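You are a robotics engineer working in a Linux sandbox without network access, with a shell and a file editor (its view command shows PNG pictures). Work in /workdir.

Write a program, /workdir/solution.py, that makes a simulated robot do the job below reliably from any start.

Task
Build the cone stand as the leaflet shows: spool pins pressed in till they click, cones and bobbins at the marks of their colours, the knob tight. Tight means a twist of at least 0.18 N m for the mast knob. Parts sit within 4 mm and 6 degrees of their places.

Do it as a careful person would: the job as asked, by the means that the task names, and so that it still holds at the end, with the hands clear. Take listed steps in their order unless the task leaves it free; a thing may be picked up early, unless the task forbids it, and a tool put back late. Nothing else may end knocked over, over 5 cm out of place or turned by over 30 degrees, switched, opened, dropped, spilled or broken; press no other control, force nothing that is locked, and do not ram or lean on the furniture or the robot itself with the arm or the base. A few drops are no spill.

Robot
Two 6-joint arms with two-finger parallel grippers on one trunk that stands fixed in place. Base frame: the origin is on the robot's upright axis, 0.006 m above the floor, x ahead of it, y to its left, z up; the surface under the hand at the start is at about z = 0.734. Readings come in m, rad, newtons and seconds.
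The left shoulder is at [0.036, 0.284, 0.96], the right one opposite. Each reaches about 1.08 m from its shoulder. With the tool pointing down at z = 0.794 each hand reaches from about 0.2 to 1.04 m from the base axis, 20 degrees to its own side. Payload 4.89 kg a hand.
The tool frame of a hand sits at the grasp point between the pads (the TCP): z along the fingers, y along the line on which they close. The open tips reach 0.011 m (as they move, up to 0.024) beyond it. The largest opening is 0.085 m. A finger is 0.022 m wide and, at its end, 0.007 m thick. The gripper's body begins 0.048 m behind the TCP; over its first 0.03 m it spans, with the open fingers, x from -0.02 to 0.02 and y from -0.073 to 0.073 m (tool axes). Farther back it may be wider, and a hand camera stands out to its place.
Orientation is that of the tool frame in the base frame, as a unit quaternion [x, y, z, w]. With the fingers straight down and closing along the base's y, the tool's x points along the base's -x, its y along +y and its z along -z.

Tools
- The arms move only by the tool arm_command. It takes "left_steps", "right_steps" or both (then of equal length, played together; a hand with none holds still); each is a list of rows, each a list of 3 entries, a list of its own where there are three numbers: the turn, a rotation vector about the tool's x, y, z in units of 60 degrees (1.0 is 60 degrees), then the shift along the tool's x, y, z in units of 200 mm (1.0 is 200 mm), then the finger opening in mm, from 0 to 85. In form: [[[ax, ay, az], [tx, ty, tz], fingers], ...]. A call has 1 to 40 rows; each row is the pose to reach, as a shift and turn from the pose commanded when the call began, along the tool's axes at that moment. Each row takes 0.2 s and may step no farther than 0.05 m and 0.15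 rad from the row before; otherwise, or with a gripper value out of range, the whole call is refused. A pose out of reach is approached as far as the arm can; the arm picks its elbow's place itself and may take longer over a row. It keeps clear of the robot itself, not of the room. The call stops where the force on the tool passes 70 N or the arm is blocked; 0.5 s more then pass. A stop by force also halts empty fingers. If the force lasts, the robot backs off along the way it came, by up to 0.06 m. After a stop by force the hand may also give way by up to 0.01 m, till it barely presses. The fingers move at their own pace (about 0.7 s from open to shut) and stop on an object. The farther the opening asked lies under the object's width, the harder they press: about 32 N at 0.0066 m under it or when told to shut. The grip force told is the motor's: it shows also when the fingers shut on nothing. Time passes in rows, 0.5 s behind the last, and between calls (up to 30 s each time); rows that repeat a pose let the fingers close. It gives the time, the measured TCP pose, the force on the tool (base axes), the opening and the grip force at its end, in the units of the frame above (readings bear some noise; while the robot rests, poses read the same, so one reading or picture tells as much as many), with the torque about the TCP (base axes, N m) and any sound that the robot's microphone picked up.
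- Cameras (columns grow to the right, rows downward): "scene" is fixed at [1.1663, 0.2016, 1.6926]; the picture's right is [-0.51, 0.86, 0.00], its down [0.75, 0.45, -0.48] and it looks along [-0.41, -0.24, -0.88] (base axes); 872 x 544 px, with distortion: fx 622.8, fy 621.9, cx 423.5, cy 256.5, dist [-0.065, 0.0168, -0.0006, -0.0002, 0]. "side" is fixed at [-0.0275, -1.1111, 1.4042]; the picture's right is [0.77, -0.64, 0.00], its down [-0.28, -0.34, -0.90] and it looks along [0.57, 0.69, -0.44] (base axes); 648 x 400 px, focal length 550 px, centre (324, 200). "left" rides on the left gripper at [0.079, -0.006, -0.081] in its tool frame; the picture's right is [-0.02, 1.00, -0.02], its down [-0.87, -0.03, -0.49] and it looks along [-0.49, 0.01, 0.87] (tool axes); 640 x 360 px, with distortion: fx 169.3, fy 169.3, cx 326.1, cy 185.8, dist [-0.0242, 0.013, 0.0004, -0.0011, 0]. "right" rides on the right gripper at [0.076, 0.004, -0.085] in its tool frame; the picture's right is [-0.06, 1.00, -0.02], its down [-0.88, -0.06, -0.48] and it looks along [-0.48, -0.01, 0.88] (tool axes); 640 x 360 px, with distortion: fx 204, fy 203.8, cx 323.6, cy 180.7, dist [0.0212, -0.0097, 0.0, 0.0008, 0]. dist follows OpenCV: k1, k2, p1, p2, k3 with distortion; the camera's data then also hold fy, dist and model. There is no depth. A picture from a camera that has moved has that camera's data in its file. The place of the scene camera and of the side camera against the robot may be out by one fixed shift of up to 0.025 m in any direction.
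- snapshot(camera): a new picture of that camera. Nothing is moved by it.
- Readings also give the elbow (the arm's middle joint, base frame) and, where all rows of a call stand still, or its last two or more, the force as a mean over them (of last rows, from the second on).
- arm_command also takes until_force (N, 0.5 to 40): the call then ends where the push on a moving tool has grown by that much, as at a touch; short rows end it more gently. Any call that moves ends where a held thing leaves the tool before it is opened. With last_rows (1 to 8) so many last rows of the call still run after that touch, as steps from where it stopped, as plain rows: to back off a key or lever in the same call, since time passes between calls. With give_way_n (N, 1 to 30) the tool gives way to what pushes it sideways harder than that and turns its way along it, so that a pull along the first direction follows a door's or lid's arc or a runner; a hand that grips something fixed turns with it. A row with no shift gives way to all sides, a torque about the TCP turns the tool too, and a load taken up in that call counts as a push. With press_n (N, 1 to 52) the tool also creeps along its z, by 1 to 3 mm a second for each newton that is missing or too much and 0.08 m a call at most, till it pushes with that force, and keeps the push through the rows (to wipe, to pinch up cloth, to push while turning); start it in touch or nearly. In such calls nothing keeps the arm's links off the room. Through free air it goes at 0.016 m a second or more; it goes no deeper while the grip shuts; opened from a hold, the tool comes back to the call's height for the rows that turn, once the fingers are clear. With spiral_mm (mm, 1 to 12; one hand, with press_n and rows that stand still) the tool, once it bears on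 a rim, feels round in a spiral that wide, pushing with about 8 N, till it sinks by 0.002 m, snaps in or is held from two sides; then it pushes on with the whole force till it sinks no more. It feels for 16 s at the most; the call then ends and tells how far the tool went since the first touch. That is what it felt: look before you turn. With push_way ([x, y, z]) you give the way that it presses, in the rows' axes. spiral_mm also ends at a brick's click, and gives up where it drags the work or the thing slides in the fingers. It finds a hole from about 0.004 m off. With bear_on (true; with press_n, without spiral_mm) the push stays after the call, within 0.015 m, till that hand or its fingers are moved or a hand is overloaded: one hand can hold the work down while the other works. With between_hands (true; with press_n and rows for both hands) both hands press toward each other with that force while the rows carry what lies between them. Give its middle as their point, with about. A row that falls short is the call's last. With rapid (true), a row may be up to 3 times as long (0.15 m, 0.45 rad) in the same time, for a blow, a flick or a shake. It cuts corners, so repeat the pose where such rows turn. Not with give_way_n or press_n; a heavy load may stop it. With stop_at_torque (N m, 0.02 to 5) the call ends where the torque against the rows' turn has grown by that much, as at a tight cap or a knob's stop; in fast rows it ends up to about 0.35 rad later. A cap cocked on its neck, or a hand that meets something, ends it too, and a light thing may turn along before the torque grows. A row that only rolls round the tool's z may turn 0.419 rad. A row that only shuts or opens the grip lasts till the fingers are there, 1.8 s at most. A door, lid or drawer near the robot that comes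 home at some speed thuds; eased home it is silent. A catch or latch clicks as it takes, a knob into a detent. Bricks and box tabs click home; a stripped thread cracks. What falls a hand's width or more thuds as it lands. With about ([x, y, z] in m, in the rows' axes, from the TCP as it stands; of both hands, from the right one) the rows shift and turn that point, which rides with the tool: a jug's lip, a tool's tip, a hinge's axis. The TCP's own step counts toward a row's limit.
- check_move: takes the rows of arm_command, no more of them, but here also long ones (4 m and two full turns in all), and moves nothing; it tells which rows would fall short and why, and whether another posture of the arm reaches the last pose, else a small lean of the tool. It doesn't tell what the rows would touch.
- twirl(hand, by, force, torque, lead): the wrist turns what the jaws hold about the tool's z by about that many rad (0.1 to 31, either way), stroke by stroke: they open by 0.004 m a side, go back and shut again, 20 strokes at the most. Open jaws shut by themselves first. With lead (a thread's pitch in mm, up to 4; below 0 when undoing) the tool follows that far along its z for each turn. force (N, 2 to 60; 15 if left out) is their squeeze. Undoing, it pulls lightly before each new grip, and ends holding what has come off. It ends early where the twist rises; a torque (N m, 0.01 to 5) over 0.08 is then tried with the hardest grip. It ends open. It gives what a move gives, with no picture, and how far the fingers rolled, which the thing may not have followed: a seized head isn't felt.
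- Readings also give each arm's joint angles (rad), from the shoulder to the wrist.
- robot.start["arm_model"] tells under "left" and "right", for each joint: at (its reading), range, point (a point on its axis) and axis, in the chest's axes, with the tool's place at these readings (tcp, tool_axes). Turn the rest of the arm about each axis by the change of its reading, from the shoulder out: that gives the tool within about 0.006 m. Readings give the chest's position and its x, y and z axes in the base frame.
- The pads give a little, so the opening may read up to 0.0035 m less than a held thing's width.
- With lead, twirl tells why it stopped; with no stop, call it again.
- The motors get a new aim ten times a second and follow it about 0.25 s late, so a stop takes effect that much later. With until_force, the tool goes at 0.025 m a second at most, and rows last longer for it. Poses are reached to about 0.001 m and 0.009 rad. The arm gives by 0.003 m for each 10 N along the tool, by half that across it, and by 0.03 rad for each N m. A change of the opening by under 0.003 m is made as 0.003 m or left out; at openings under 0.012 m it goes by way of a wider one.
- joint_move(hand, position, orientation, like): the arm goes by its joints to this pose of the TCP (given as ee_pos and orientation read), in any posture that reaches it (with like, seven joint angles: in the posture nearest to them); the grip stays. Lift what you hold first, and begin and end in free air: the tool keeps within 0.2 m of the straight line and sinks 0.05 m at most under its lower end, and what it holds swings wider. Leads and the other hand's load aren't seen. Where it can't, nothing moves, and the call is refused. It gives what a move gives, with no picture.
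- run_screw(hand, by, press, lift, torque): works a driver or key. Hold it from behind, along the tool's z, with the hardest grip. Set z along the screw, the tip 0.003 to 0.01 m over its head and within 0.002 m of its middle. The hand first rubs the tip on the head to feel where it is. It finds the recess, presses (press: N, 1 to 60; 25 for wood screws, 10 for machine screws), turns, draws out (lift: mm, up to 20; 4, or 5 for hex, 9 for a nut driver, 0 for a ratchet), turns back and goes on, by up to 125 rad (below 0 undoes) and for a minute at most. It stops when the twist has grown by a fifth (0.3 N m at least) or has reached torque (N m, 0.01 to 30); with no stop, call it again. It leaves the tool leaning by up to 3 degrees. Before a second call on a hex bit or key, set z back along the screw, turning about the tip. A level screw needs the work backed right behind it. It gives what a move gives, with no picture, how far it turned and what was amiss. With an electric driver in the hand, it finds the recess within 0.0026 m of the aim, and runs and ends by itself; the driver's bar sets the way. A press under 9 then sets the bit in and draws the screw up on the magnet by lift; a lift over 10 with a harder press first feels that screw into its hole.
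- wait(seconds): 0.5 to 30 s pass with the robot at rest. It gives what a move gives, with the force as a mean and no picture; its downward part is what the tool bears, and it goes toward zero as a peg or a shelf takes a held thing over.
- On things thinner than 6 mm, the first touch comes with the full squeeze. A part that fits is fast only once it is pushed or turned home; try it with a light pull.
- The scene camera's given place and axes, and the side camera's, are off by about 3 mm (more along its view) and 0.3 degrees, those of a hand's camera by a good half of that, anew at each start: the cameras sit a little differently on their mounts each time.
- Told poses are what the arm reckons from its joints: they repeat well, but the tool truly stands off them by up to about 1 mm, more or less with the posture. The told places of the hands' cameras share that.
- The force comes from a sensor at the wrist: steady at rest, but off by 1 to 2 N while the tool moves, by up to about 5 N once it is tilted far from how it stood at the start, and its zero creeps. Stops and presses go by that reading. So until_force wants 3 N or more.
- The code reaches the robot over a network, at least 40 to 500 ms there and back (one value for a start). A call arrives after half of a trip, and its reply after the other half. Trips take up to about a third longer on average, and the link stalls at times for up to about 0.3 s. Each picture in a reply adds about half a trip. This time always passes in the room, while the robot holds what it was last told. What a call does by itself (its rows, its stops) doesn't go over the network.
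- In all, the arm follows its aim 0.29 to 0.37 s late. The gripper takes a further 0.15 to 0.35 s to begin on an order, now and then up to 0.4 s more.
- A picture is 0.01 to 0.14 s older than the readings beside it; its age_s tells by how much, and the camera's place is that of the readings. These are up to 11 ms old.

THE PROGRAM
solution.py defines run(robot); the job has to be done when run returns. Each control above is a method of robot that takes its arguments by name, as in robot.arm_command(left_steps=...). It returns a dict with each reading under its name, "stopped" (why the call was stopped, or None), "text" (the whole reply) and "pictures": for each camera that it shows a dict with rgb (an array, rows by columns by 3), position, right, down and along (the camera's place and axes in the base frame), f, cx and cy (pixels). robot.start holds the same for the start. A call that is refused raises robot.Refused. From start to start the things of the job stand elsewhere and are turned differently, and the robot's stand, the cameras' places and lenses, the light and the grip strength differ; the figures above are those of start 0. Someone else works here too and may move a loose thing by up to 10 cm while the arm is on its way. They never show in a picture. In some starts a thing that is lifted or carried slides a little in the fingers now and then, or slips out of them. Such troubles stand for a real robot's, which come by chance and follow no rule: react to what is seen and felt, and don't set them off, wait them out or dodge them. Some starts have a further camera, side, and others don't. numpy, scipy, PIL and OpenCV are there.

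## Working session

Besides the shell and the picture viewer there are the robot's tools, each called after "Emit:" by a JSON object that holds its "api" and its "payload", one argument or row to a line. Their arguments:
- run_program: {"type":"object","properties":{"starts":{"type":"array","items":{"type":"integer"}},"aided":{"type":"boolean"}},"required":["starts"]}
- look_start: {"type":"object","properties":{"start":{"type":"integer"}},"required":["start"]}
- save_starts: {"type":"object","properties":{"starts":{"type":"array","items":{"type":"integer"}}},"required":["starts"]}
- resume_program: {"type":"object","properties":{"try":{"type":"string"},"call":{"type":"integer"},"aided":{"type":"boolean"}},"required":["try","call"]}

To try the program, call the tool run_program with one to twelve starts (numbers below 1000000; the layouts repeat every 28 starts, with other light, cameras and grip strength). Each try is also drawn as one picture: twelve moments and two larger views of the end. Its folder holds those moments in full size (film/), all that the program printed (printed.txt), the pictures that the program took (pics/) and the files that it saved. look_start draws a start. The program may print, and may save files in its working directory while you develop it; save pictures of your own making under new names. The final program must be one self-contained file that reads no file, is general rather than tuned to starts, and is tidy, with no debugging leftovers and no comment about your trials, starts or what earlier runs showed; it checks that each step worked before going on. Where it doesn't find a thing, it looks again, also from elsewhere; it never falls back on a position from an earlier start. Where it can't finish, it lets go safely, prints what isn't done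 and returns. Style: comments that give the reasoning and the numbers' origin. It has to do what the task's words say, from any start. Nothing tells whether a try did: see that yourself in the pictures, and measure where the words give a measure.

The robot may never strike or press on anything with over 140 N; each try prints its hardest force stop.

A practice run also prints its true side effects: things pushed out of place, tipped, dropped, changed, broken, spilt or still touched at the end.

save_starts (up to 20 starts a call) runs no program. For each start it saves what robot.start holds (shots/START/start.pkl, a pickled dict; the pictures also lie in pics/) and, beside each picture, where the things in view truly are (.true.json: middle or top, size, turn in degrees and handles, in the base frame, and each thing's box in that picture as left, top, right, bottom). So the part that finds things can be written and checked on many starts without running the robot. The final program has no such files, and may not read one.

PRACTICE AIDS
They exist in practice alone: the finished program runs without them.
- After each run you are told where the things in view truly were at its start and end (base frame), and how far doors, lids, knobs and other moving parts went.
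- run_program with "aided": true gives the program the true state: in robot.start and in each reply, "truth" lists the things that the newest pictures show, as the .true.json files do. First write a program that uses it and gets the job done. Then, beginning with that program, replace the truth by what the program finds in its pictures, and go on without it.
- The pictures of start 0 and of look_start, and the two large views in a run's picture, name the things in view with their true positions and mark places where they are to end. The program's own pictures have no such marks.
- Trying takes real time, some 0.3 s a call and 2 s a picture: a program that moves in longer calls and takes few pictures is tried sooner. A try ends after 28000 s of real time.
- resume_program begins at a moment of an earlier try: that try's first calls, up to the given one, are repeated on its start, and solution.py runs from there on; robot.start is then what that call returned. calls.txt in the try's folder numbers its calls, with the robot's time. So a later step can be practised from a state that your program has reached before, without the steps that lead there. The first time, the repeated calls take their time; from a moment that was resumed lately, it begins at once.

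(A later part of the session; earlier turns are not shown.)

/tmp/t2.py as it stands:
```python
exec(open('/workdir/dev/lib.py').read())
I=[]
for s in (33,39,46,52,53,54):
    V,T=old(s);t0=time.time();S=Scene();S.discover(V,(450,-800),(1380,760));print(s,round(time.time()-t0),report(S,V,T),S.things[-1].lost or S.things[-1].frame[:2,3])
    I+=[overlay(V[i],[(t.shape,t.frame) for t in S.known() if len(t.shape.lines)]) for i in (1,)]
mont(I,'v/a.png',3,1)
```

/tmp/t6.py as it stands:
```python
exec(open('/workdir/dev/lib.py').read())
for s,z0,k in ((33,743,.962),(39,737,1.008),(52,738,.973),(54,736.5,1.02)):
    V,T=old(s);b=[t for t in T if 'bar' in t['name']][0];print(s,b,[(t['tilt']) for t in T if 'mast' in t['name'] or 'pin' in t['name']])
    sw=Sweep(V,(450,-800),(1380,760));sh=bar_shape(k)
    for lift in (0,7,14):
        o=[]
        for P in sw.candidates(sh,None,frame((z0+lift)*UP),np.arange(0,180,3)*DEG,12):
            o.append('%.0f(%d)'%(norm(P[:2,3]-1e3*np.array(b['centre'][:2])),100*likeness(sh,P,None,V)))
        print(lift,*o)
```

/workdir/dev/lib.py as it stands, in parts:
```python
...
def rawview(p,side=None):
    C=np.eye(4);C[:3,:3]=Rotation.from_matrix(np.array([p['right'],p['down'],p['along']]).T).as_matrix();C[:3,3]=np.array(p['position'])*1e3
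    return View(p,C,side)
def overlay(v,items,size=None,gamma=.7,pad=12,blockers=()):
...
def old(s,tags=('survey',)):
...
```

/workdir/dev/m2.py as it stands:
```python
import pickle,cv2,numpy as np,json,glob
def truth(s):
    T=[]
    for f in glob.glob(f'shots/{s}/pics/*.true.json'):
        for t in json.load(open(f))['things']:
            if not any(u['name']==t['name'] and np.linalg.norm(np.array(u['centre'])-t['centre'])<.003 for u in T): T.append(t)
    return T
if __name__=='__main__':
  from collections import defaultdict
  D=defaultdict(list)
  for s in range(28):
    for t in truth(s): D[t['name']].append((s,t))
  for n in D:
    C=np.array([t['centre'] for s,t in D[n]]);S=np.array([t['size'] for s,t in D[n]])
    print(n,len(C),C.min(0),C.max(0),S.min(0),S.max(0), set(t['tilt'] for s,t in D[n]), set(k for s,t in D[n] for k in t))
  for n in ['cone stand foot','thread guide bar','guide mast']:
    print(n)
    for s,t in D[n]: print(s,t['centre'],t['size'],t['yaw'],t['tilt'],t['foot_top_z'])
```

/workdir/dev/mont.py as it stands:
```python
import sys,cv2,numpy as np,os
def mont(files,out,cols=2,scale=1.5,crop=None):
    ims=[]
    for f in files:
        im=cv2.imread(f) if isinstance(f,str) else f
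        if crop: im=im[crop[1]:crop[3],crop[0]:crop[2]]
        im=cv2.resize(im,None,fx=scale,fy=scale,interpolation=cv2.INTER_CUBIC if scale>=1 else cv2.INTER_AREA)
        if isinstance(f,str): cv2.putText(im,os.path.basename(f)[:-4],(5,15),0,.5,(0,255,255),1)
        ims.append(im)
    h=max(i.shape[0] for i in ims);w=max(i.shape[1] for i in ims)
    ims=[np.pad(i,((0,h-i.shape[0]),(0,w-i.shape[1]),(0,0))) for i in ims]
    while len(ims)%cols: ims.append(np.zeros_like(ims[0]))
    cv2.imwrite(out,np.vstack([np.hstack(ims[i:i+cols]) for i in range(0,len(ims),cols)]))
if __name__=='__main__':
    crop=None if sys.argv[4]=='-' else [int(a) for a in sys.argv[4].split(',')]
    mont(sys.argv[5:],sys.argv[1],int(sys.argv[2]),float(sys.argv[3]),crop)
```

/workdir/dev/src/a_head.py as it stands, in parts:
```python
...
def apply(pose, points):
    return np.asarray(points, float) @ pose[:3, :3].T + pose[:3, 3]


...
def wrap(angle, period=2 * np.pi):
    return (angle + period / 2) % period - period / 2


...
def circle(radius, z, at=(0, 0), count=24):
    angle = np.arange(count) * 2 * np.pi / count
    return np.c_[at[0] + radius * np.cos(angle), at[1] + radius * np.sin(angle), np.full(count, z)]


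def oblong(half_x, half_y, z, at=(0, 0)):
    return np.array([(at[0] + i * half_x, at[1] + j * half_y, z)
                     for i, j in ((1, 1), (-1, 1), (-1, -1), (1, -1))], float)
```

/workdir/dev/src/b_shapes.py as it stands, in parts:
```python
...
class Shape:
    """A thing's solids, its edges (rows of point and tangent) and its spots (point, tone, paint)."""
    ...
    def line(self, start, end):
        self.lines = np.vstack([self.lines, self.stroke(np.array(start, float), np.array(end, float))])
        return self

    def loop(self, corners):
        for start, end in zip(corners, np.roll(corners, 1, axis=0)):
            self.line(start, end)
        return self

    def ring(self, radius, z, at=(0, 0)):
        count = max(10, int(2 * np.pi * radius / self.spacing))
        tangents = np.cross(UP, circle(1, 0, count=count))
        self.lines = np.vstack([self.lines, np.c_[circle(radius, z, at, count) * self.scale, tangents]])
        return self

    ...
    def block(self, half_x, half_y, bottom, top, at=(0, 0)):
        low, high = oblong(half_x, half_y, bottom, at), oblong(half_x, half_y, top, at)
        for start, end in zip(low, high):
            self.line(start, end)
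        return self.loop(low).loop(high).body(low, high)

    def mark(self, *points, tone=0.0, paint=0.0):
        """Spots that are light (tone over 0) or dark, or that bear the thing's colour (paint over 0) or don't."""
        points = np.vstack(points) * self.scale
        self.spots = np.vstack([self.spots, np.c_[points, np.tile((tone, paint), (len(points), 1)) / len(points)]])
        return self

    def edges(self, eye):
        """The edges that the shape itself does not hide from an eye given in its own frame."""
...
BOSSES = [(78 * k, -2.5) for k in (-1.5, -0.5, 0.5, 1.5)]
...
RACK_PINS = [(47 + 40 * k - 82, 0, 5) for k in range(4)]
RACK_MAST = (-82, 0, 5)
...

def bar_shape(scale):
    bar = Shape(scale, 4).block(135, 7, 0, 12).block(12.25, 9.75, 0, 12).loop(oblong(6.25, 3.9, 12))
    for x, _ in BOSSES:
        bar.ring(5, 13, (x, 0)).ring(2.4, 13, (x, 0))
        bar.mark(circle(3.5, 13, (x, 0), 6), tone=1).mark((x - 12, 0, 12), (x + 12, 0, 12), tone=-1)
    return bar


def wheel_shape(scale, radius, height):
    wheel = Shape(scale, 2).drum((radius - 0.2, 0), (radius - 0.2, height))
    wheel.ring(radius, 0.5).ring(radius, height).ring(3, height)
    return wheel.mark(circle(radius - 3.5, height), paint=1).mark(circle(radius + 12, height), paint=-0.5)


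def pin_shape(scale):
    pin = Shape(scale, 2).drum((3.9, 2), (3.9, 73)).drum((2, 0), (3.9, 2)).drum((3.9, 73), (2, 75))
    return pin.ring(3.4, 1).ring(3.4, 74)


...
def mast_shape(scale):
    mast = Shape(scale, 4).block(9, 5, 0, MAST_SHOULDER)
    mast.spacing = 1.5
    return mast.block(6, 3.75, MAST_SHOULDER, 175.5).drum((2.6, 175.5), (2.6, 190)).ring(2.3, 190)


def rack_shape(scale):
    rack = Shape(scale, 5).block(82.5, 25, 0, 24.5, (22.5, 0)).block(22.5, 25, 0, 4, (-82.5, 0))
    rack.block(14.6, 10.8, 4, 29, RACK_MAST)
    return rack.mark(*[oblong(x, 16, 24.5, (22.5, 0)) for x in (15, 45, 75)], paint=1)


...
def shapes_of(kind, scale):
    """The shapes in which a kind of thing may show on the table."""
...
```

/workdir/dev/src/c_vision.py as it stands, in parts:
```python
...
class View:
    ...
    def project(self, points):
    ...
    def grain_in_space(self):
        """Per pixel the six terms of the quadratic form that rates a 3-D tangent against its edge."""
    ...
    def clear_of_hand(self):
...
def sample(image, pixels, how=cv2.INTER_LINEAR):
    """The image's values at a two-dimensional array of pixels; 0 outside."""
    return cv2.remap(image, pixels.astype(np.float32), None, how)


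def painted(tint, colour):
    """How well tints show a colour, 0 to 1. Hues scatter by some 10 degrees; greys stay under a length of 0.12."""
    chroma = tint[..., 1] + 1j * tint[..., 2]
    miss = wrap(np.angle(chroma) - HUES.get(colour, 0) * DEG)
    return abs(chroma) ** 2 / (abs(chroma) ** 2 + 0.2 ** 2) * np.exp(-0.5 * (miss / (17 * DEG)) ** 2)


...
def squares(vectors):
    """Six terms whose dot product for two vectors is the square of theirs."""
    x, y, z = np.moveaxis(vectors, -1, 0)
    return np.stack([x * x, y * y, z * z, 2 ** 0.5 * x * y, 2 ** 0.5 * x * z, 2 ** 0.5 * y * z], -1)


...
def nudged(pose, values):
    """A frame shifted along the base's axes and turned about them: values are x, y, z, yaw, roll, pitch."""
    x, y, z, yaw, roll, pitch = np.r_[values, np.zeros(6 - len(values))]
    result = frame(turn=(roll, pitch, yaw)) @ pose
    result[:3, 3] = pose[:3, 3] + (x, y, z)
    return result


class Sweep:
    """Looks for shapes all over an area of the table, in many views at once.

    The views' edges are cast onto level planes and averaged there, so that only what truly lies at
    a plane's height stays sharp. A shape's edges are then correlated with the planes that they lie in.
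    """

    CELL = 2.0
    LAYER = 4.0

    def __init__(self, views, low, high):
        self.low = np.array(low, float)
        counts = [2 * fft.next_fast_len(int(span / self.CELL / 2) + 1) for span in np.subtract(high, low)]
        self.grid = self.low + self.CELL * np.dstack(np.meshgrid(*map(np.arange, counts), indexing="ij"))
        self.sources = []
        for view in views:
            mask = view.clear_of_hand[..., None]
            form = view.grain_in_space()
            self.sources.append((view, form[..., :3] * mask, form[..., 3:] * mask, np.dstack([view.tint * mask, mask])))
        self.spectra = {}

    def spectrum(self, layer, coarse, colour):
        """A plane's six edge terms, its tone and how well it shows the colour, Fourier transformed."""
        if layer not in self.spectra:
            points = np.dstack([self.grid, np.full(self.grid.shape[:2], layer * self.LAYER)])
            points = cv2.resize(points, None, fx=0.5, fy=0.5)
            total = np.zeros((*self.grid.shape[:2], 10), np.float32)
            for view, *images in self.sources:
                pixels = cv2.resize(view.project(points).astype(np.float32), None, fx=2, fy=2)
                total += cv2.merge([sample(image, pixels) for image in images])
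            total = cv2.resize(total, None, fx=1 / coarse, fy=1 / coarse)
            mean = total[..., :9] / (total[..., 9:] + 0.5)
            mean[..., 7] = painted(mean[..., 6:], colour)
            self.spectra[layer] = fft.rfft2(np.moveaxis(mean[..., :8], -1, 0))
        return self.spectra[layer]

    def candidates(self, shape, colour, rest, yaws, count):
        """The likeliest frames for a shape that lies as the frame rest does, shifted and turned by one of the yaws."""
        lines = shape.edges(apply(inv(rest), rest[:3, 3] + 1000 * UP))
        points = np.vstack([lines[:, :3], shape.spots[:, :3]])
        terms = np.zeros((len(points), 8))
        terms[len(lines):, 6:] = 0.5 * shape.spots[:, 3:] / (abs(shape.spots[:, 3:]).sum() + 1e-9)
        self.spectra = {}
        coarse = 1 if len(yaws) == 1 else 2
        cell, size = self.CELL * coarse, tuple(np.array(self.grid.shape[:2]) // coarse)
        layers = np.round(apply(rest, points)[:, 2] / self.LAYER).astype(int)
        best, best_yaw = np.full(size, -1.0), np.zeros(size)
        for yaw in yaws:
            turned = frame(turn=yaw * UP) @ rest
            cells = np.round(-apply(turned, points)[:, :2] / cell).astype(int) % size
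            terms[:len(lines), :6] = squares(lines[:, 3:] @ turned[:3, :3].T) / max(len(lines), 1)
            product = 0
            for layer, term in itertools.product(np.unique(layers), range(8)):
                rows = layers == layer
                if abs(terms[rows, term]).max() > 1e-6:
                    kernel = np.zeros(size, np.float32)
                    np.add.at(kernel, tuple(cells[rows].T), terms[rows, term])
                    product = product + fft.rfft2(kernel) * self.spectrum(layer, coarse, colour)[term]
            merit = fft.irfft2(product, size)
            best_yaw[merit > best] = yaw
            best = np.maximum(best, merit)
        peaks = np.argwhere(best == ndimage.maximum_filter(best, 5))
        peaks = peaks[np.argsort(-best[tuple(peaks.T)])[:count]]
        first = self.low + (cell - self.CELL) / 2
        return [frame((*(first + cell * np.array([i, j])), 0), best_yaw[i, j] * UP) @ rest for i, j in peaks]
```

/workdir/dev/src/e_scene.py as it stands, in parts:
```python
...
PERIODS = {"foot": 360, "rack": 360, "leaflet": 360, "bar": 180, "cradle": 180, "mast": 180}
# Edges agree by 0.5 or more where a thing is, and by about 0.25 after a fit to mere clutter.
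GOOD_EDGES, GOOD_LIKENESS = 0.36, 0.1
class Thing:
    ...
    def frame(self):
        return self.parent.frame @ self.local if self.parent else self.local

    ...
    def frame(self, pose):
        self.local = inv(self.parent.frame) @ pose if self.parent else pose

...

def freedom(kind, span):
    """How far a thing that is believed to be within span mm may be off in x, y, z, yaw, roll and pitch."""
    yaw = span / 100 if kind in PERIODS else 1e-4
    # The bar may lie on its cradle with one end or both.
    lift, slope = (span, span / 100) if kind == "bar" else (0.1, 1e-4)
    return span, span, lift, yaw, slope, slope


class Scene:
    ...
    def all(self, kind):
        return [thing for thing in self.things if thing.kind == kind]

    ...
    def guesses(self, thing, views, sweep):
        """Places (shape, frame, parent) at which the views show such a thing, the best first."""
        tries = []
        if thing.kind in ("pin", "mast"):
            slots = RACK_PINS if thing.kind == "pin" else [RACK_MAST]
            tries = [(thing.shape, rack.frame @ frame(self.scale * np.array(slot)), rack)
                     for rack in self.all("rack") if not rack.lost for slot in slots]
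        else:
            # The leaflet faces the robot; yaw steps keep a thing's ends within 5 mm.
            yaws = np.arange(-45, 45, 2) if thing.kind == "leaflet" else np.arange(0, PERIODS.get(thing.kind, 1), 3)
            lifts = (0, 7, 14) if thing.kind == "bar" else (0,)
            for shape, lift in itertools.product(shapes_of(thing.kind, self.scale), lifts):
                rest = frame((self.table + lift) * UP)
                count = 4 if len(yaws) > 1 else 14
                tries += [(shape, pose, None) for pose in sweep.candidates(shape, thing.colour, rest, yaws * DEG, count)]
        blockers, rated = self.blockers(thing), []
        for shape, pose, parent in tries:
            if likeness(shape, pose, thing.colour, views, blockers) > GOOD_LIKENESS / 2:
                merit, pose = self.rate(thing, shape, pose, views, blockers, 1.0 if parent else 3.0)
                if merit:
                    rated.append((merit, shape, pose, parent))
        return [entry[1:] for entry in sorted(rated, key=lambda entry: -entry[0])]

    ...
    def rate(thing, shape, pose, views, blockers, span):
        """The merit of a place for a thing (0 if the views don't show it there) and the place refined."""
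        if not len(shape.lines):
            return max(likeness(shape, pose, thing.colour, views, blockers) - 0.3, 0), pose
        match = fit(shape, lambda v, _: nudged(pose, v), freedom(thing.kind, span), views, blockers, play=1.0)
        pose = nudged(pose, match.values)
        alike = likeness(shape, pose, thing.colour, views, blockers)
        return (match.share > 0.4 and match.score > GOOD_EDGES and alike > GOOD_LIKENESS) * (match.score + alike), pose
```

```bash
cd /workdir && python - <<'E'
p='dev/src/b_shapes.py';s=open(p).read()
s=s.replace('''        bar.mark(circle(3.5, 13, (x, 0), 6), tone=1).mark((x - 12, 0, 12), (x + 12, 0, 12), tone=-1)
    return bar
''','''        bar.mark(circle(3.5, 13, (x, 0), 6), tone=1).mark(oblong(13, 19, 12, (x, 0)), tone=1)
        bar.mark((x - 13, 0, 12), (x + 13, 0, 12), (x * 0.55, 0, 12), tone=-2.5)
    return bar.mark(oblong(152, 2, 12), tone=2)
''');open(p,'w').write(s)
p='dev/src/e_scene.py';s=open(p).read()
s=s.replace("count = 4 if len(yaws) > 1 else 14","count = 6 if len(yaws) > 1 else 14")
open(p,'w').write(s)
E
python /tmp/t6.py | cut -c1-120; cat > /tmp/t7.py <<'E'
exec(open('/workdir/dev/lib.py').read())
I=[]
for s,z0,k in ((39,737,1.008),(52,738,.973),(54,736.5,1.02)):
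    V,T=old(s);sw=Sweep(V,(450,-800),(1200,0));sh=rack_shape(k);W,_=old(s,('rack',))
    P=sw.candidates(sh,'wood',frame(z0*UP),np.arange(0,360,3)*DEG,1)[0];r=fit(sh,lambda x,v:nudged(P,x),(3,3,.1,.03),V,play=1);P=nudged(P,r.values)
    it=[(sh,P),(mast_shape(k),P@frame(k*np.array(RACK_MAST)))]+[(pin_shape(k),P@frame(k*np.array(a))) for a in RACK_PINS]
    print([[round(float(fit(a,lambda x,v:nudged(b,x),(1,1),[v],sh.solids).score),2) for v in V+W] for a,b in it[1:3]])
    I+=[overlay(v,it,(560,330)) for v in (V[5],V[6],W[0])]
mont(I,'v/a.png',3,1)
E
python /tmp/t7.py
```

```text
33 {'name': 'thread guide bar', 'centre': [0.905, 0.436, 0.75], 'size': [0.26, 0.019, 0.012], 'yaw': -16.0, 'tilt': 2, '
0 412(12) 426(9) 423(11) 404(11) 2(35) 443(13) 438(2) 419(5) 401(6) 466(5) 309(14) 315(10)
7 419(7) 402(13) 429(3) 396(10) 450(6) 4(29) 373(17) 395(15) 309(14) 351(9) 323(11) 336(10)
14 398(12) 410(2) 407(10) 429(13) 385(12) 404(0) 443(3) 375(18) 395(18) 355(13) 364(12) 425(18)
39 {'name': 'thread guide bar', 'centre': [0.98, 0.221, 0.744], 'size': [0.272, 0.02, 0.012], 'yaw': 136.0, 'tilt': 0, '
0 1(38) 35(23) 25(15) 80(26) 425(22) 76(21) 316(11) 407(17) 411(19) 356(8) 336(10) 296(10)
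7 18(16) 421(22) 442(18) 452(21) 407(16) 81(15) 404(12) 448(18) 399(12) 308(9) 340(8) 397(12)
14 27(15) 33(11) 415(16) 54(9) 421(20) 438(17) 404(14) 401(14) 466(12) 398(12) 398(11) 340(5)
52 {'name': 'thread guide bar', 'centre': [0.901, 0.339, 0.758], 'size': [0.263, 0.019, 0.012], 'yaw': -17.0, 'tilt': 6,
0 426(10) 468(10) 491(11) 10(22) 988(4) 1029(8) 1007(2) 391(10) 970(6) 1031(2) 426(18) 417(17)
7 543(18) 3(20) 1010(6) 582(21) 423(17) 414(16) 988(6) 969(5) 43(15) 950(4) 354(12) 990(2)
14 419(18) 3(18) 423(5) 1000(8) 396(6) 435(17) 955(6) 455(6) 470(5) 966(6) 377(0) 354(10)
54 {'name': 'thread guide bar', 'centre': [0.823, 0.534, 0.741], 'size': [0.276, 0.02, 0.012], 'yaw': 26.0, 'tilt': 0, '
0 1(45) 1137(0) 80(31) 1079(1) 1065(0) 1158(8) 1106(6) 36(25) 35(24) 81(31) 551(8) 1066(8)
7 1121(0) 1131(1) 1087(1) 1112(7) 1139(8) 1059(1) 1069(0) 1046(8) 1060(7) 6(28) 465(10) 470(9)
14 1106(2) 1114(10) 1071(0) 1133(1) 1050(0) 1040(8) 478(13) 459(9) 486(4) 468(3) 472(0) 574(4)
[[0.11, 0.0, 0.0, 0.0, 0.0, 0.19, 0.1, -0.02, 0.35], [0.41, 0.0, 0.0, 0.0, 0.19, 0.42, 0.42, 0.49, 0.34]]
[[0.47, 0.3, 0.0, 0.0, 0.0, 0.47, 0.35, 0.19, 0.51], [0.36, 0.5, 0.0, 0.0, 0.0, 0.12, 0.22, 0.22, 0.2]]
[[0.18, -0.03, 0.0, 0.0, -0.01, 0.11, 0.12, 0.61, 0.22], [0.4, 0.48, 0.0, 0.0, 0.46, 0.36, 0.42, 0.0, 0.25]]
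```

View /workdir/v/a.png

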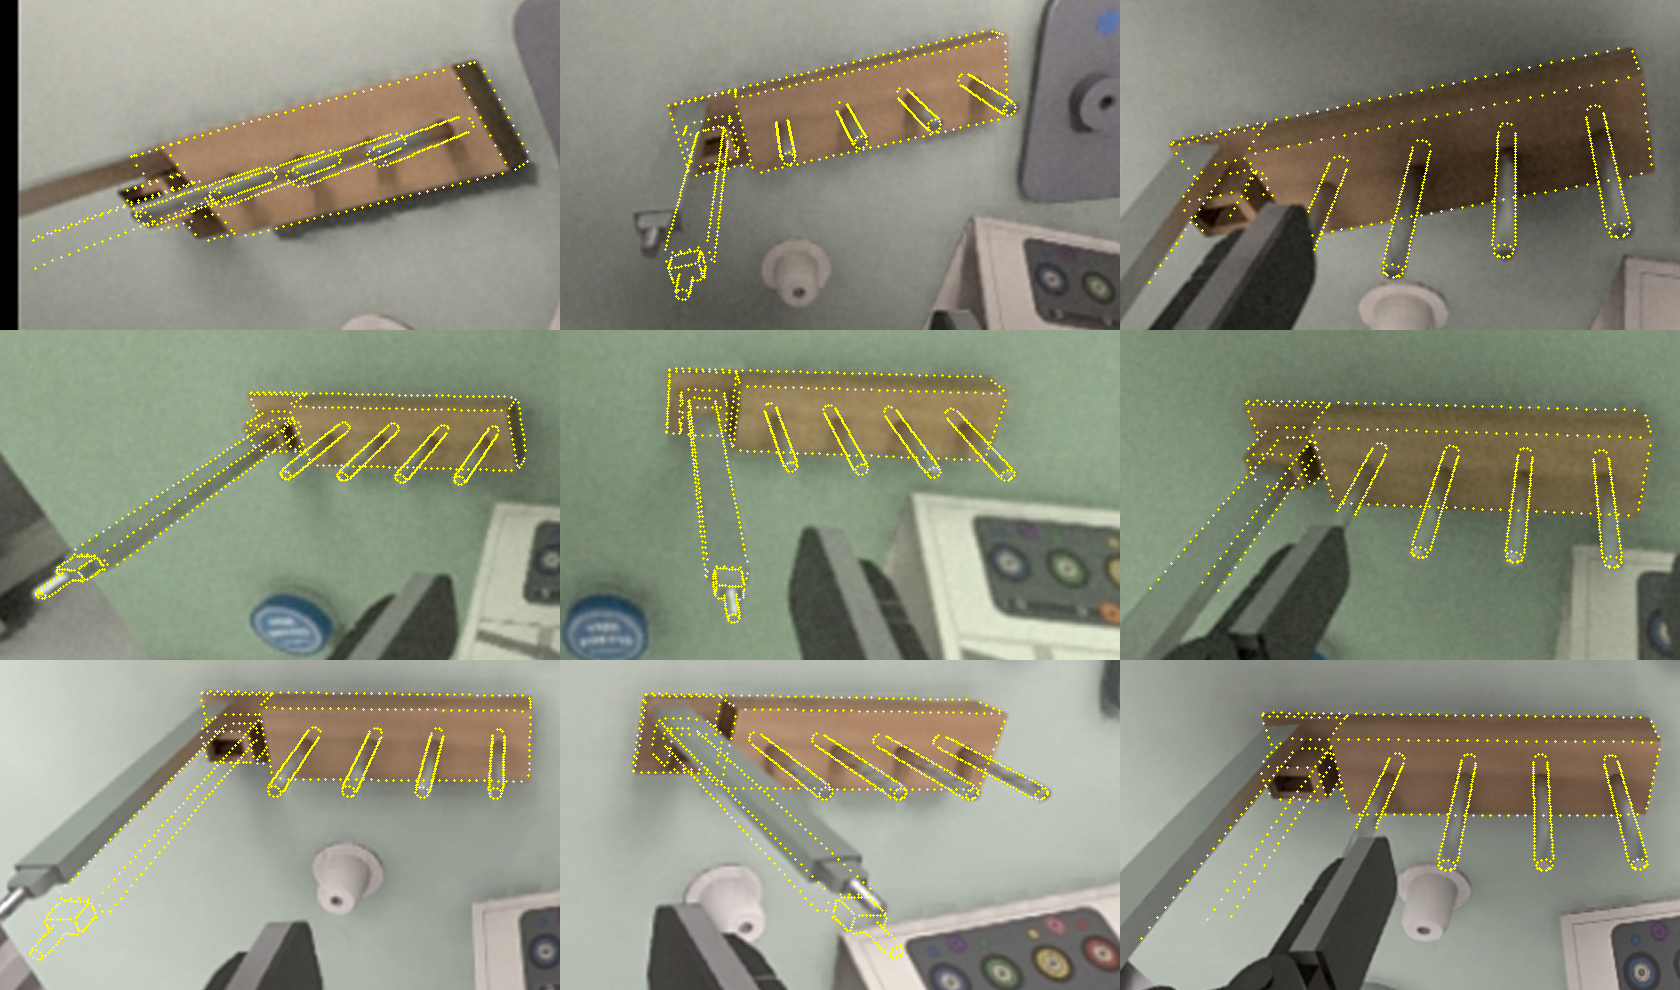

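```bash
cd /workdir && cat > /tmp/t8.py <<'E'
exec(open('/workdir/dev/lib.py').read())
from m2 import truth
I=[]
for s in range(28):
    T=truth(s);f=[t for t in T if 'foot' in t['name']][0];k=f['size'][0]/.31;z0=f['foot_top_z'][0]
    m=[t for t in T if 'mast' in t['name']][0];M=np.array(m['centre'])*1e3;P=sorted([np.array(t['centre'])*1e3 for t in T if 'pin' in t['name']],key=lambda p:norm(p-M));a=np.arctan2(*(P[-1]-P[0])[1::-1])
    F=inv(frame(P[0],a*UP));print(s,(apply(F,M)/k)[:2].round(),round(wrap(m['yaw']-a/DEG,180)),m['tilt'],round((m['foot_top_z'][0]-z0)*1e3),[round(apply(F,p)[0]/k) for p in P[1:]],end=' | ' if s%3<2 else '\n')
    v=rawview(pickle.load(open(f'shots/{s}/start.pkl','rb'))['pictures']['scene']);c=v.project(np.r_[M[:2]*.7+.3*P[0][:2],z0*1e3+30]);q=2.3
    I.append(cv2.warpAffine((255*(v.rgb[:,:,::-1]/255)**.7).astype(np.uint8),np.array([[q,0,115-q*c[0]],[0,q,100-q*c[1]]]),(230,200),flags=cv2.INTER_CUBIC))
mont(I,'v/a.png',7,1)
E
python /tmp/t8.py
```

```text
0 [-78.  17.] 4 0 5 [40, 80] | 1 [-88.  -0.] 0 0 5 [39, 80] | 2 [-87.   0.] 0 0 5 [39, 80]
3 [-87.  -1.] 0 0 5 [40, 81] | 4 [-79. -23.] 0 0 5 [40, 80] | 5 [-87.  -0.] 0 0 4 [39, 79]
6 [-87.  -0.] 0 0 5 [40, 80] | 7 [-87.   0.] 0 0 5 [40, 80] | 8 [-87.  -1.] 0 0 5 [39, 79]
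9 [-87.   1.] 0 0 5 [40, 80] | 10 [-87.  -0.] 0 0 5 [40, 81] | 11 [-93.  19.] -8 0 5 [40, 80]
12 [-91.  17.] 2 0 4 [40, 79] | 13 [-87.   1.] 0 0 6 [40, 80] | 14 [-87.   0.] 0 0 5 [40, 80]
15 [-87.   2.] 0 0 5 [40, 80] | 16 [-87.  -0.] 0 0 6 [39, 80] | 17 [-87.  -0.] 0 0 5 [40, 80]
18 [-87.   1.] 0 0 6 [40, 80] | 19 [-76.  18.] 15 0 5 [40, 81] | 20 [-86.   0.] 0 0 5 [40, 80]
21 [-88.   0.] 1 0 5 [39, 79] | 22 [-87.  -0.] 0 0 5 [40, 80] | 23 [-86.   0.] 0 0 6 [40, 80]
24 [-86.  -1.] 0 0 5 [40, 80] | 25 [-87.  -0.] 0 0 5 [40, 79] | 26 [-98.  17.] 4 0 5 [40, 80]
27 [-86.  -0.] 1 0 5 [40, 81] | 
```

View /workdir/v/a.png

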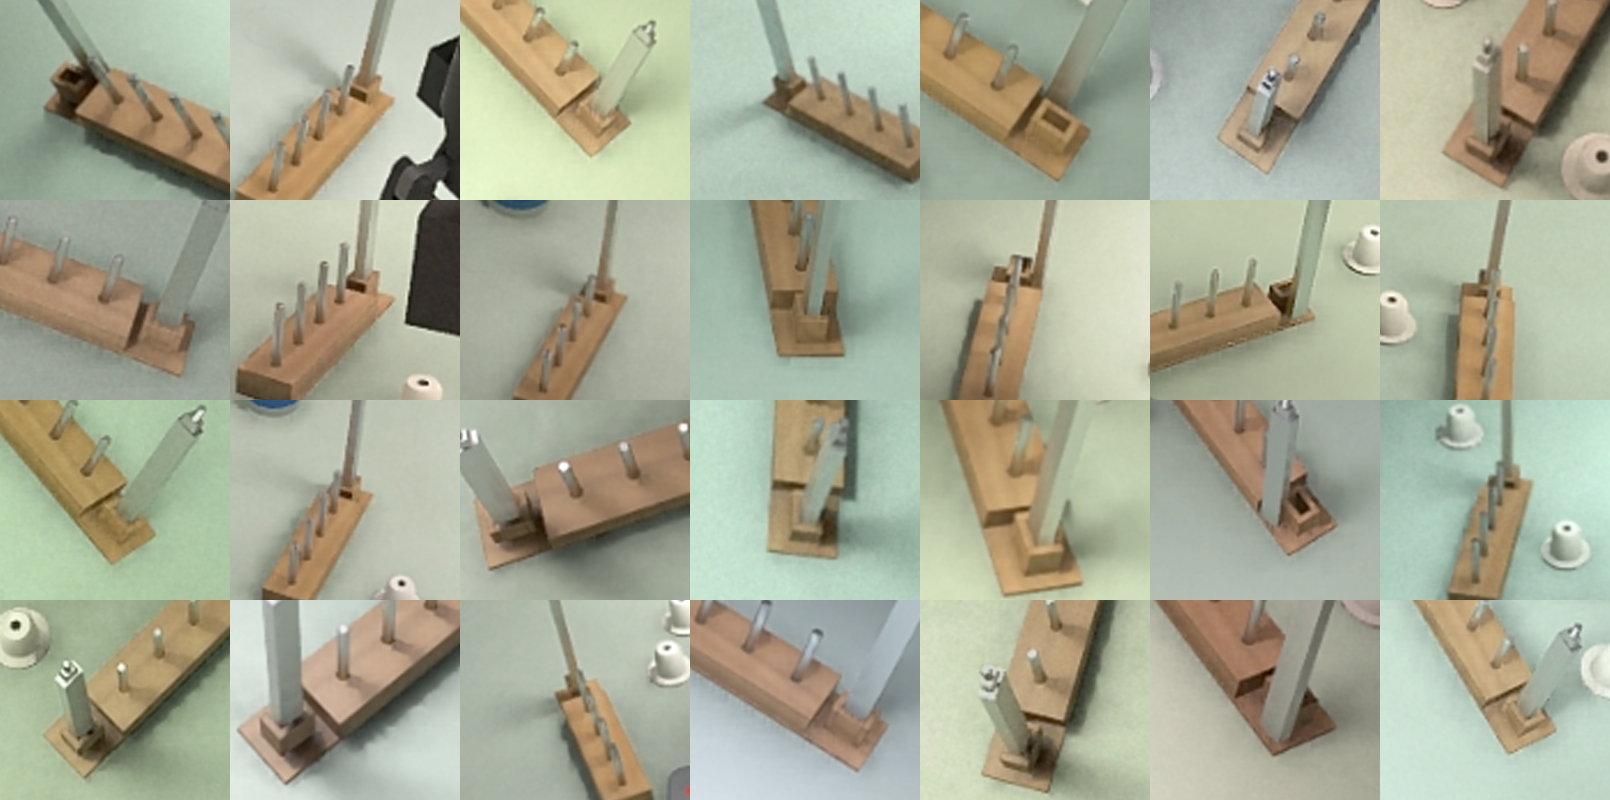

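```bash
cd /workdir && python - <<'E'
p='dev/src/b_shapes.py';s=open(p).read()
a=s.index('def bar_shape');b=s.index('def wheel_shape')
s=s[:a]+'''def bar_shape(scale):
    # Long straight edges are found all over the room, so the hub and the white eyelets get most of the points.
    bar = Shape(scale, 10).block(135, 7, 0, 12)
    bar.spacing = 2
    bar.block(12.25, 9.75, 0, 12).loop(oblong(6.25, 3.9, 12))
    for x, _ in BOSSES:
        bar.ring(5, 13, (x, 0)).ring(2.4, 13, (x, 0))
        bar.mark(circle(3.5, 13, (x, 0), 6), tone=1).mark((x - 12, 0, 12), (x + 12, 0, 12), tone=-1)
    return bar.line((135, -7, 12), (135, 7, 12)).line((-135, -7, 12), (-135, 7, 12))


'''+s[b:];open(p,'w').write(s)
p='dev/src/c_vision.py';s=open(p).read()
s=s[:s.index('    CELL = 2.0')]+'''    CELL = 2.0
    LAYER = 4.0

    def __init__(self, views, low, high):
        self.low = np.array(low, float)
        counts = [fft.next_fast_len(int(span / self.CELL / 2) + 1) for span in np.subtract(high, low)]
        # Projecting every second cell is enough; the pixels in between are interpolated.
        self.grid = self.low + self.CELL * (2 * np.dstack(np.meshgrid(*map(np.arange, counts), indexing="ij")) + 0.5)
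        self.sources = []
        for view in views:
            terms = np.dstack([view.grain_in_space(), view.tint, view.clear_of_hand]) * view.clear_of_hand[..., None]
            self.sources.append((view, [(500 * part).astype(np.int16) for part in np.split(terms, (3, 6), 2)]))

    def plane(self, z, colour, coarse):
        """A level plane's six edge terms, its tone and how well it shows the colour."""
        points = np.dstack([self.grid, np.full(self.grid.shape[:2], z)])
        total = 0
        for view, images in self.sources:
            pixels = cv2.resize(view.project(points).astype(np.float32), None, fx=2, fy=2)
            total = total + cv2.merge([sample(image, pixels, cv2.INTER_NEAREST) for image in images])
        total = cv2.resize(total, None, fx=1 / coarse, fy=1 / coarse).astype(np.float32) / 500
        mean = total[..., :9] / (total[..., 9:] + 0.5)
        mean[..., 7] = painted(mean[..., 6:], colour)
        return np.moveaxis(mean[..., :8], -1, 0)

    def candidates(self, shape, colour, rest, yaws, count):
        """The likeliest frames for a shape that lies as the frame rest does, shifted and turned by one of the yaws."""
        lines = shape.edges(apply(inv(rest), rest[:3, 3] + (-50, -50, 1000)))
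        points = apply(rest, np.vstack([lines[:, :3], shape.spots[:, :3]]))
        turns = np.array([frame(turn=yaw * UP)[:3, :3].T for yaw in yaws])
        terms = np.zeros((len(yaws), len(points), 8))
        terms[:, :len(lines), :6] = squares(lines[:, 3:] @ rest[:3, :3].T @ turns) / max(len(lines), 1)
        terms[:, len(lines):, 6:] = 0.5 * shape.spots[:, 3:] / (abs(shape.spots[:, 3:]).sum() + 1e-9)
        coarse = 1 if len(yaws) <= 12 else 2
        cell, size = self.CELL * coarse, tuple(2 * np.array(self.grid.shape[:2]) // coarse)
        cells = np.round(-(points @ turns)[..., :2] / cell).astype(int) % size
        layers = np.round(points[:, 2] / self.LAYER)
        spectra = [0] * len(yaws)
        for layer in np.unique(layers):
            rows = layers == layer
            plane = self.plane(points[rows, 2].mean(), colour, coarse)
            for term in np.flatnonzero(abs(terms[:, rows]).max((0, 1)) > 1e-4):
                seen = fft.rfft2(plane[term])
                for index in range(len(yaws)):
                    kernel = np.zeros(size, np.float32)
                    np.add.at(kernel, tuple(cells[index, rows].T), terms[index, rows, term])
                    spectra[index] = spectra[index] + fft.rfft2(kernel) * seen
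        merits = np.array([fft.irfft2(spectra.pop(0), size) for _ in yaws])
        best = merits.max(0)
        peaks = np.argwhere(best == ndimage.maximum_filter(best, 5))
        peaks = peaks[np.argsort(-best[tuple(peaks.T)])[:count]]
        first = self.low + (cell - self.CELL) / 2
        return [frame((*(first + cell * np.array([i, j])), 0), yaws[merits[:, i, j].argmax()] * UP) @ rest
                for i, j in peaks]


'''
open(p,'w').write(s)
p='dev/src/e_scene.py';s=open(p).read()
a=s.index('        tries = []\n');b=s.index('        blockers, rated =')
s=s[:a]+'''        tries = []
        if thing.kind == "pin":
            tries = [(thing.shape, rack.frame @ frame(self.scale * np.array(slot)), rack)
                     for rack in self.all("rack") if not rack.lost for slot in RACK_PINS]
        else:
            for shape, (lift, pitch) in itertools.product(shapes_of(thing.kind, self.scale), RESTS.get(thing.kind, [(0, 0)])):
                # The leaflet faces the robot. A step of yaw moves a thing's far end by 7 mm.
                half = 45 if thing.kind == "leaflet" else 180 if pitch else PERIODS.get(thing.kind, 1) / 2
                yaws = np.arange(-half * DEG, half * DEG, 7 / shape.radius)
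                rest = frame((self.table + lift) * UP, (0, pitch * DEG, 0))
                tries += [(shape, pose, None) for pose in sweep.candidates(shape, thing.colour, rest, yaws, 12)]
'''+s[b:]
s=s.replace('''# Edges agree by''','''# How things may rest, as (height, pitch in degrees): the bar on its cradle, the mast on the rack's plate.
RESTS = {"bar": [(0, 0), (7, 3), (14, 0), (14, 6)], "mast": [(4.5, 0)]}
# Edges agree by''')
s=s.replace('''def freedom(kind, span):''','''def freedom(thing, span):''').replace("yaw = span / 100 if kind in PERIODS else 1e-4","yaw = span / max(thing.shape.radius, 20) if thing.kind in PERIODS else 1e-4").replace('if kind == "bar" else (0.1','if thing.kind == "bar" else (0.1').replace("freedom(thing.kind, span)","freedom(thing, span)")
open(p,'w').write(s)
E
python /tmp/t2.py
```

```text
33 47 foo 52:4 lea 76 rac 67/85 mas 61:1217 pin 54:41 pin 49:4 pin 47:4 pin 44:4 con 58/80:2 con 61/85:2 con 65/68:1 con 58/74:2 bar 51/39:2 cra 71/80 hol 54/53:4 hol 51/43:5 hol 53/40:5 hol 52/33:4 kno 60/58 bob 47/42:2 bob 54/55:4 car 0/90 [1132.  468.]
39 52 foo 52:3 lea 72 rac 69/82 mas 42:2 pin 47:38 pin 45:2 pin 41:3 pin 41:2 con 55/81:2 con 61/83:2 con 49/61:2 con 51/69:2 bar:LOST cra 56/77 hol 68/62:2 hol 54/56:2 hol 54/54:2 hol 49/26:1 kno 59/44 bob 46/37:2 bob 49/54:2 car 0/68 [1312.  332.]
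46 54 foo 55:1 lea 73 rac 65/82 mas 51:0 pin 52:41 pin 49:1 pin 41:1 pin 37:1 con 57/86:1 con 65/88:1 con 60/67:2 con 57/79:1 bar 45/54:2 cra 59/84 hol 61/59:1 hol 57/58:1 hol 57/46:0 hol 54/27:0 kno 68/57 bob 56/48:1 bob 58/52:1 car 0/66 [1170.  488.]
52 49 foo 55:1 lea 81 rac 58/75 mas 39:2 pin:LOST pin:LOST pin:LOST pin:LOST con 63/79:0 con 65/87:1 con 56/63:1 con 60/76:1 bar 42/64:2 cra 56/77 hol 61/69:1 hol 67/61:2 hol 61/60:2 hol 59/60:2 kno 68/50 bob 61/49:1 bob 62/55:0 car 0/77 [1128.  468.]
53 50 foo 53:2 lea 73 rac 62/82 mas 45:412 pin 61:1 pin 55:0 pin 52:41 pin 50:1 con 59/80:4 con 75/87:5 con 60/60:4 con 56/75:4 bar 50/48:4 cra 53/76 hol 57/68:0 hol 54/53:1 hol 54/50:1 hol 57/43:1 kno 62/47 bob 46/50:1 bob 54/56:4 car 0/83 [1302.  526.]
54 52 foo 56:1 lea 77 rac 76/81 mas 65:3 pin 55:38 pin 55:2 pin 50:3 pin 49:2 con 60/81:2 con 57/85:1 con 56/66:1 con 61/76:1 bar 52/48:1 cra 56/77 hol 64/63:3 hol 61/58:3 hol 54/62:3 hol 56/37:3 kno 74/49 bob 59/53:2 bob 53/53:1 car 0/83 [1174.  600.]
```

```bash
cd /workdir && wc -l dev/src/* && sed -n '/^class Scene/,$p' dev/src/e_scene.py
```

```text
   74 dev/src/a_head.py
  211 dev/src/b_shapes.py
  301 dev/src/c_vision.py
  264 dev/src/d_body.py
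  136 dev/src/e_scene.py
  986 total
class Scene:
    """The things on the table, kept up to date from the pictures."""

    def __init__(self):
        self.table = self.scale = self.foot = self.area = None
        self.things = []

    def all(self, kind):
        return [thing for thing in self.things if thing.kind == kind]

    def known(self, but=()):
        return [thing for thing in self.things if not thing.lost and thing not in but]

    def blockers(self, thing):
        return [solid for other in self.known([thing]) if other.kind != "carton" for solid in other.solids]

    def discover(self, views, low, high):
        """Finds the foot, from it the table's height and the kit's scale, and then all the rest."""
        sweep, nominal, found = Sweep(views, low, high), foot_shape(1), []
        # The task gives the table at 734 mm, give or take 10, and sizes that differ by some percent.
        for scale, z in itertools.product((0.95, 1.0, 1.05), (732, 744)):
            for pose in sweep.candidates(foot_shape(scale), None, frame(z * UP), np.arange(0, 360, 4) * DEG, 2):
                match = fit(nominal, lambda v, _: nudged(pose, v[:4]) @ zoom(scale + v[4]),
                            (3, 3, 5, 0.03, 0.02), views, play=1.5)
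                found.append((match.score, nudged(pose, match.values[:4]), scale + match.values[4]))
        score, pose, self.scale = max(found, key=lambda entry: entry[0])
        if score < GOOD_EDGES:
            raise Setback("the foot is not to be seen")
        self.table, self.area = pose[2, 3], (low, high)
        self.things = [Thing(kind, colour, shapes_of(kind, self.scale)[0]) for kind, colour in [("foot", None), *INVENTORY]]
        self.foot = self.things[0]
        self.foot.frame, self.foot.lost = pose, False
        self.find_lost(views, sweep)

    def find_lost(self, views, sweep):
        """Gives each lost thing the best place in these views that no known thing takes up."""
        guesses = {}
        for thing in [thing for thing in self.things if thing.lost]:
            sort = thing.kind, thing.colour
            if sort not in guesses:
                guesses[sort] = self.guesses(thing, views, sweep)
            blockers = self.blockers(thing)
            for shape, pose, parent in guesses[sort]:
                if self.rate(thing, shape, pose, views, blockers, 1.0)[0]:
                    thing.shape, thing.lost = shape, False
                    thing.attach(parent, pose)
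                    break

    def guesses(self, thing, views, sweep):
        """Places (shape, frame, parent) at which the views show such a thing, the best first."""
        tries = []
        if thing.kind == "pin":
            tries = [(thing.shape, rack.frame @ frame(self.scale * np.array(slot)), rack)
                     for rack in self.all("rack") if not rack.lost for slot in RACK_PINS]
        else:
            for shape, (lift, pitch) in itertools.product(shapes_of(thing.kind, self.scale), RESTS.get(thing.kind, [(0, 0)])):
                # The leaflet faces the robot. A step of yaw moves a thing's far end by 7 mm.
                half = 45 if thing.kind == "leaflet" else 180 if pitch else PERIODS.get(thing.kind, 1) / 2
                yaws = np.arange(-half * DEG, half * DEG, 7 / shape.radius)
                rest = frame((self.table + lift) * UP, (0, pitch * DEG, 0))
                tries += [(shape, pose, None) for pose in sweep.candidates(shape, thing.colour, rest, yaws, 12)]
        blockers, rated = self.blockers(thing), []
        for shape, pose, parent in tries:
            if likeness(shape, pose, thing.colour, views, blockers) > GOOD_LIKENESS / 2:
                merit, pose = self.rate(thing, shape, pose, views, blockers, 1.0 if parent else 3.0)
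                if merit:
                    rated.append((merit, shape, pose, parent))
        return [entry[1:] for entry in sorted(rated, key=lambda entry: -entry[0])]

    @staticmethod
    def rate(thing, shape, pose, views, blockers, span):
        """The merit of a place for a thing (0 if the views don't show it there) and the place refined."""
        if not len(shape.lines):
            return max(likeness(shape, pose, thing.colour, views, blockers) - 0.3, 0), pose
        match = fit(shape, lambda v, _: nudged(pose, v), freedom(thing, span), views, blockers, play=1.0)
        pose = nudged(pose, match.values)
        alike = likeness(shape, pose, thing.colour, views, blockers)
        return (match.share > 0.4 and match.score > GOOD_EDGES and alike > GOOD_LIKENESS) * (match.score + alike), pose
```

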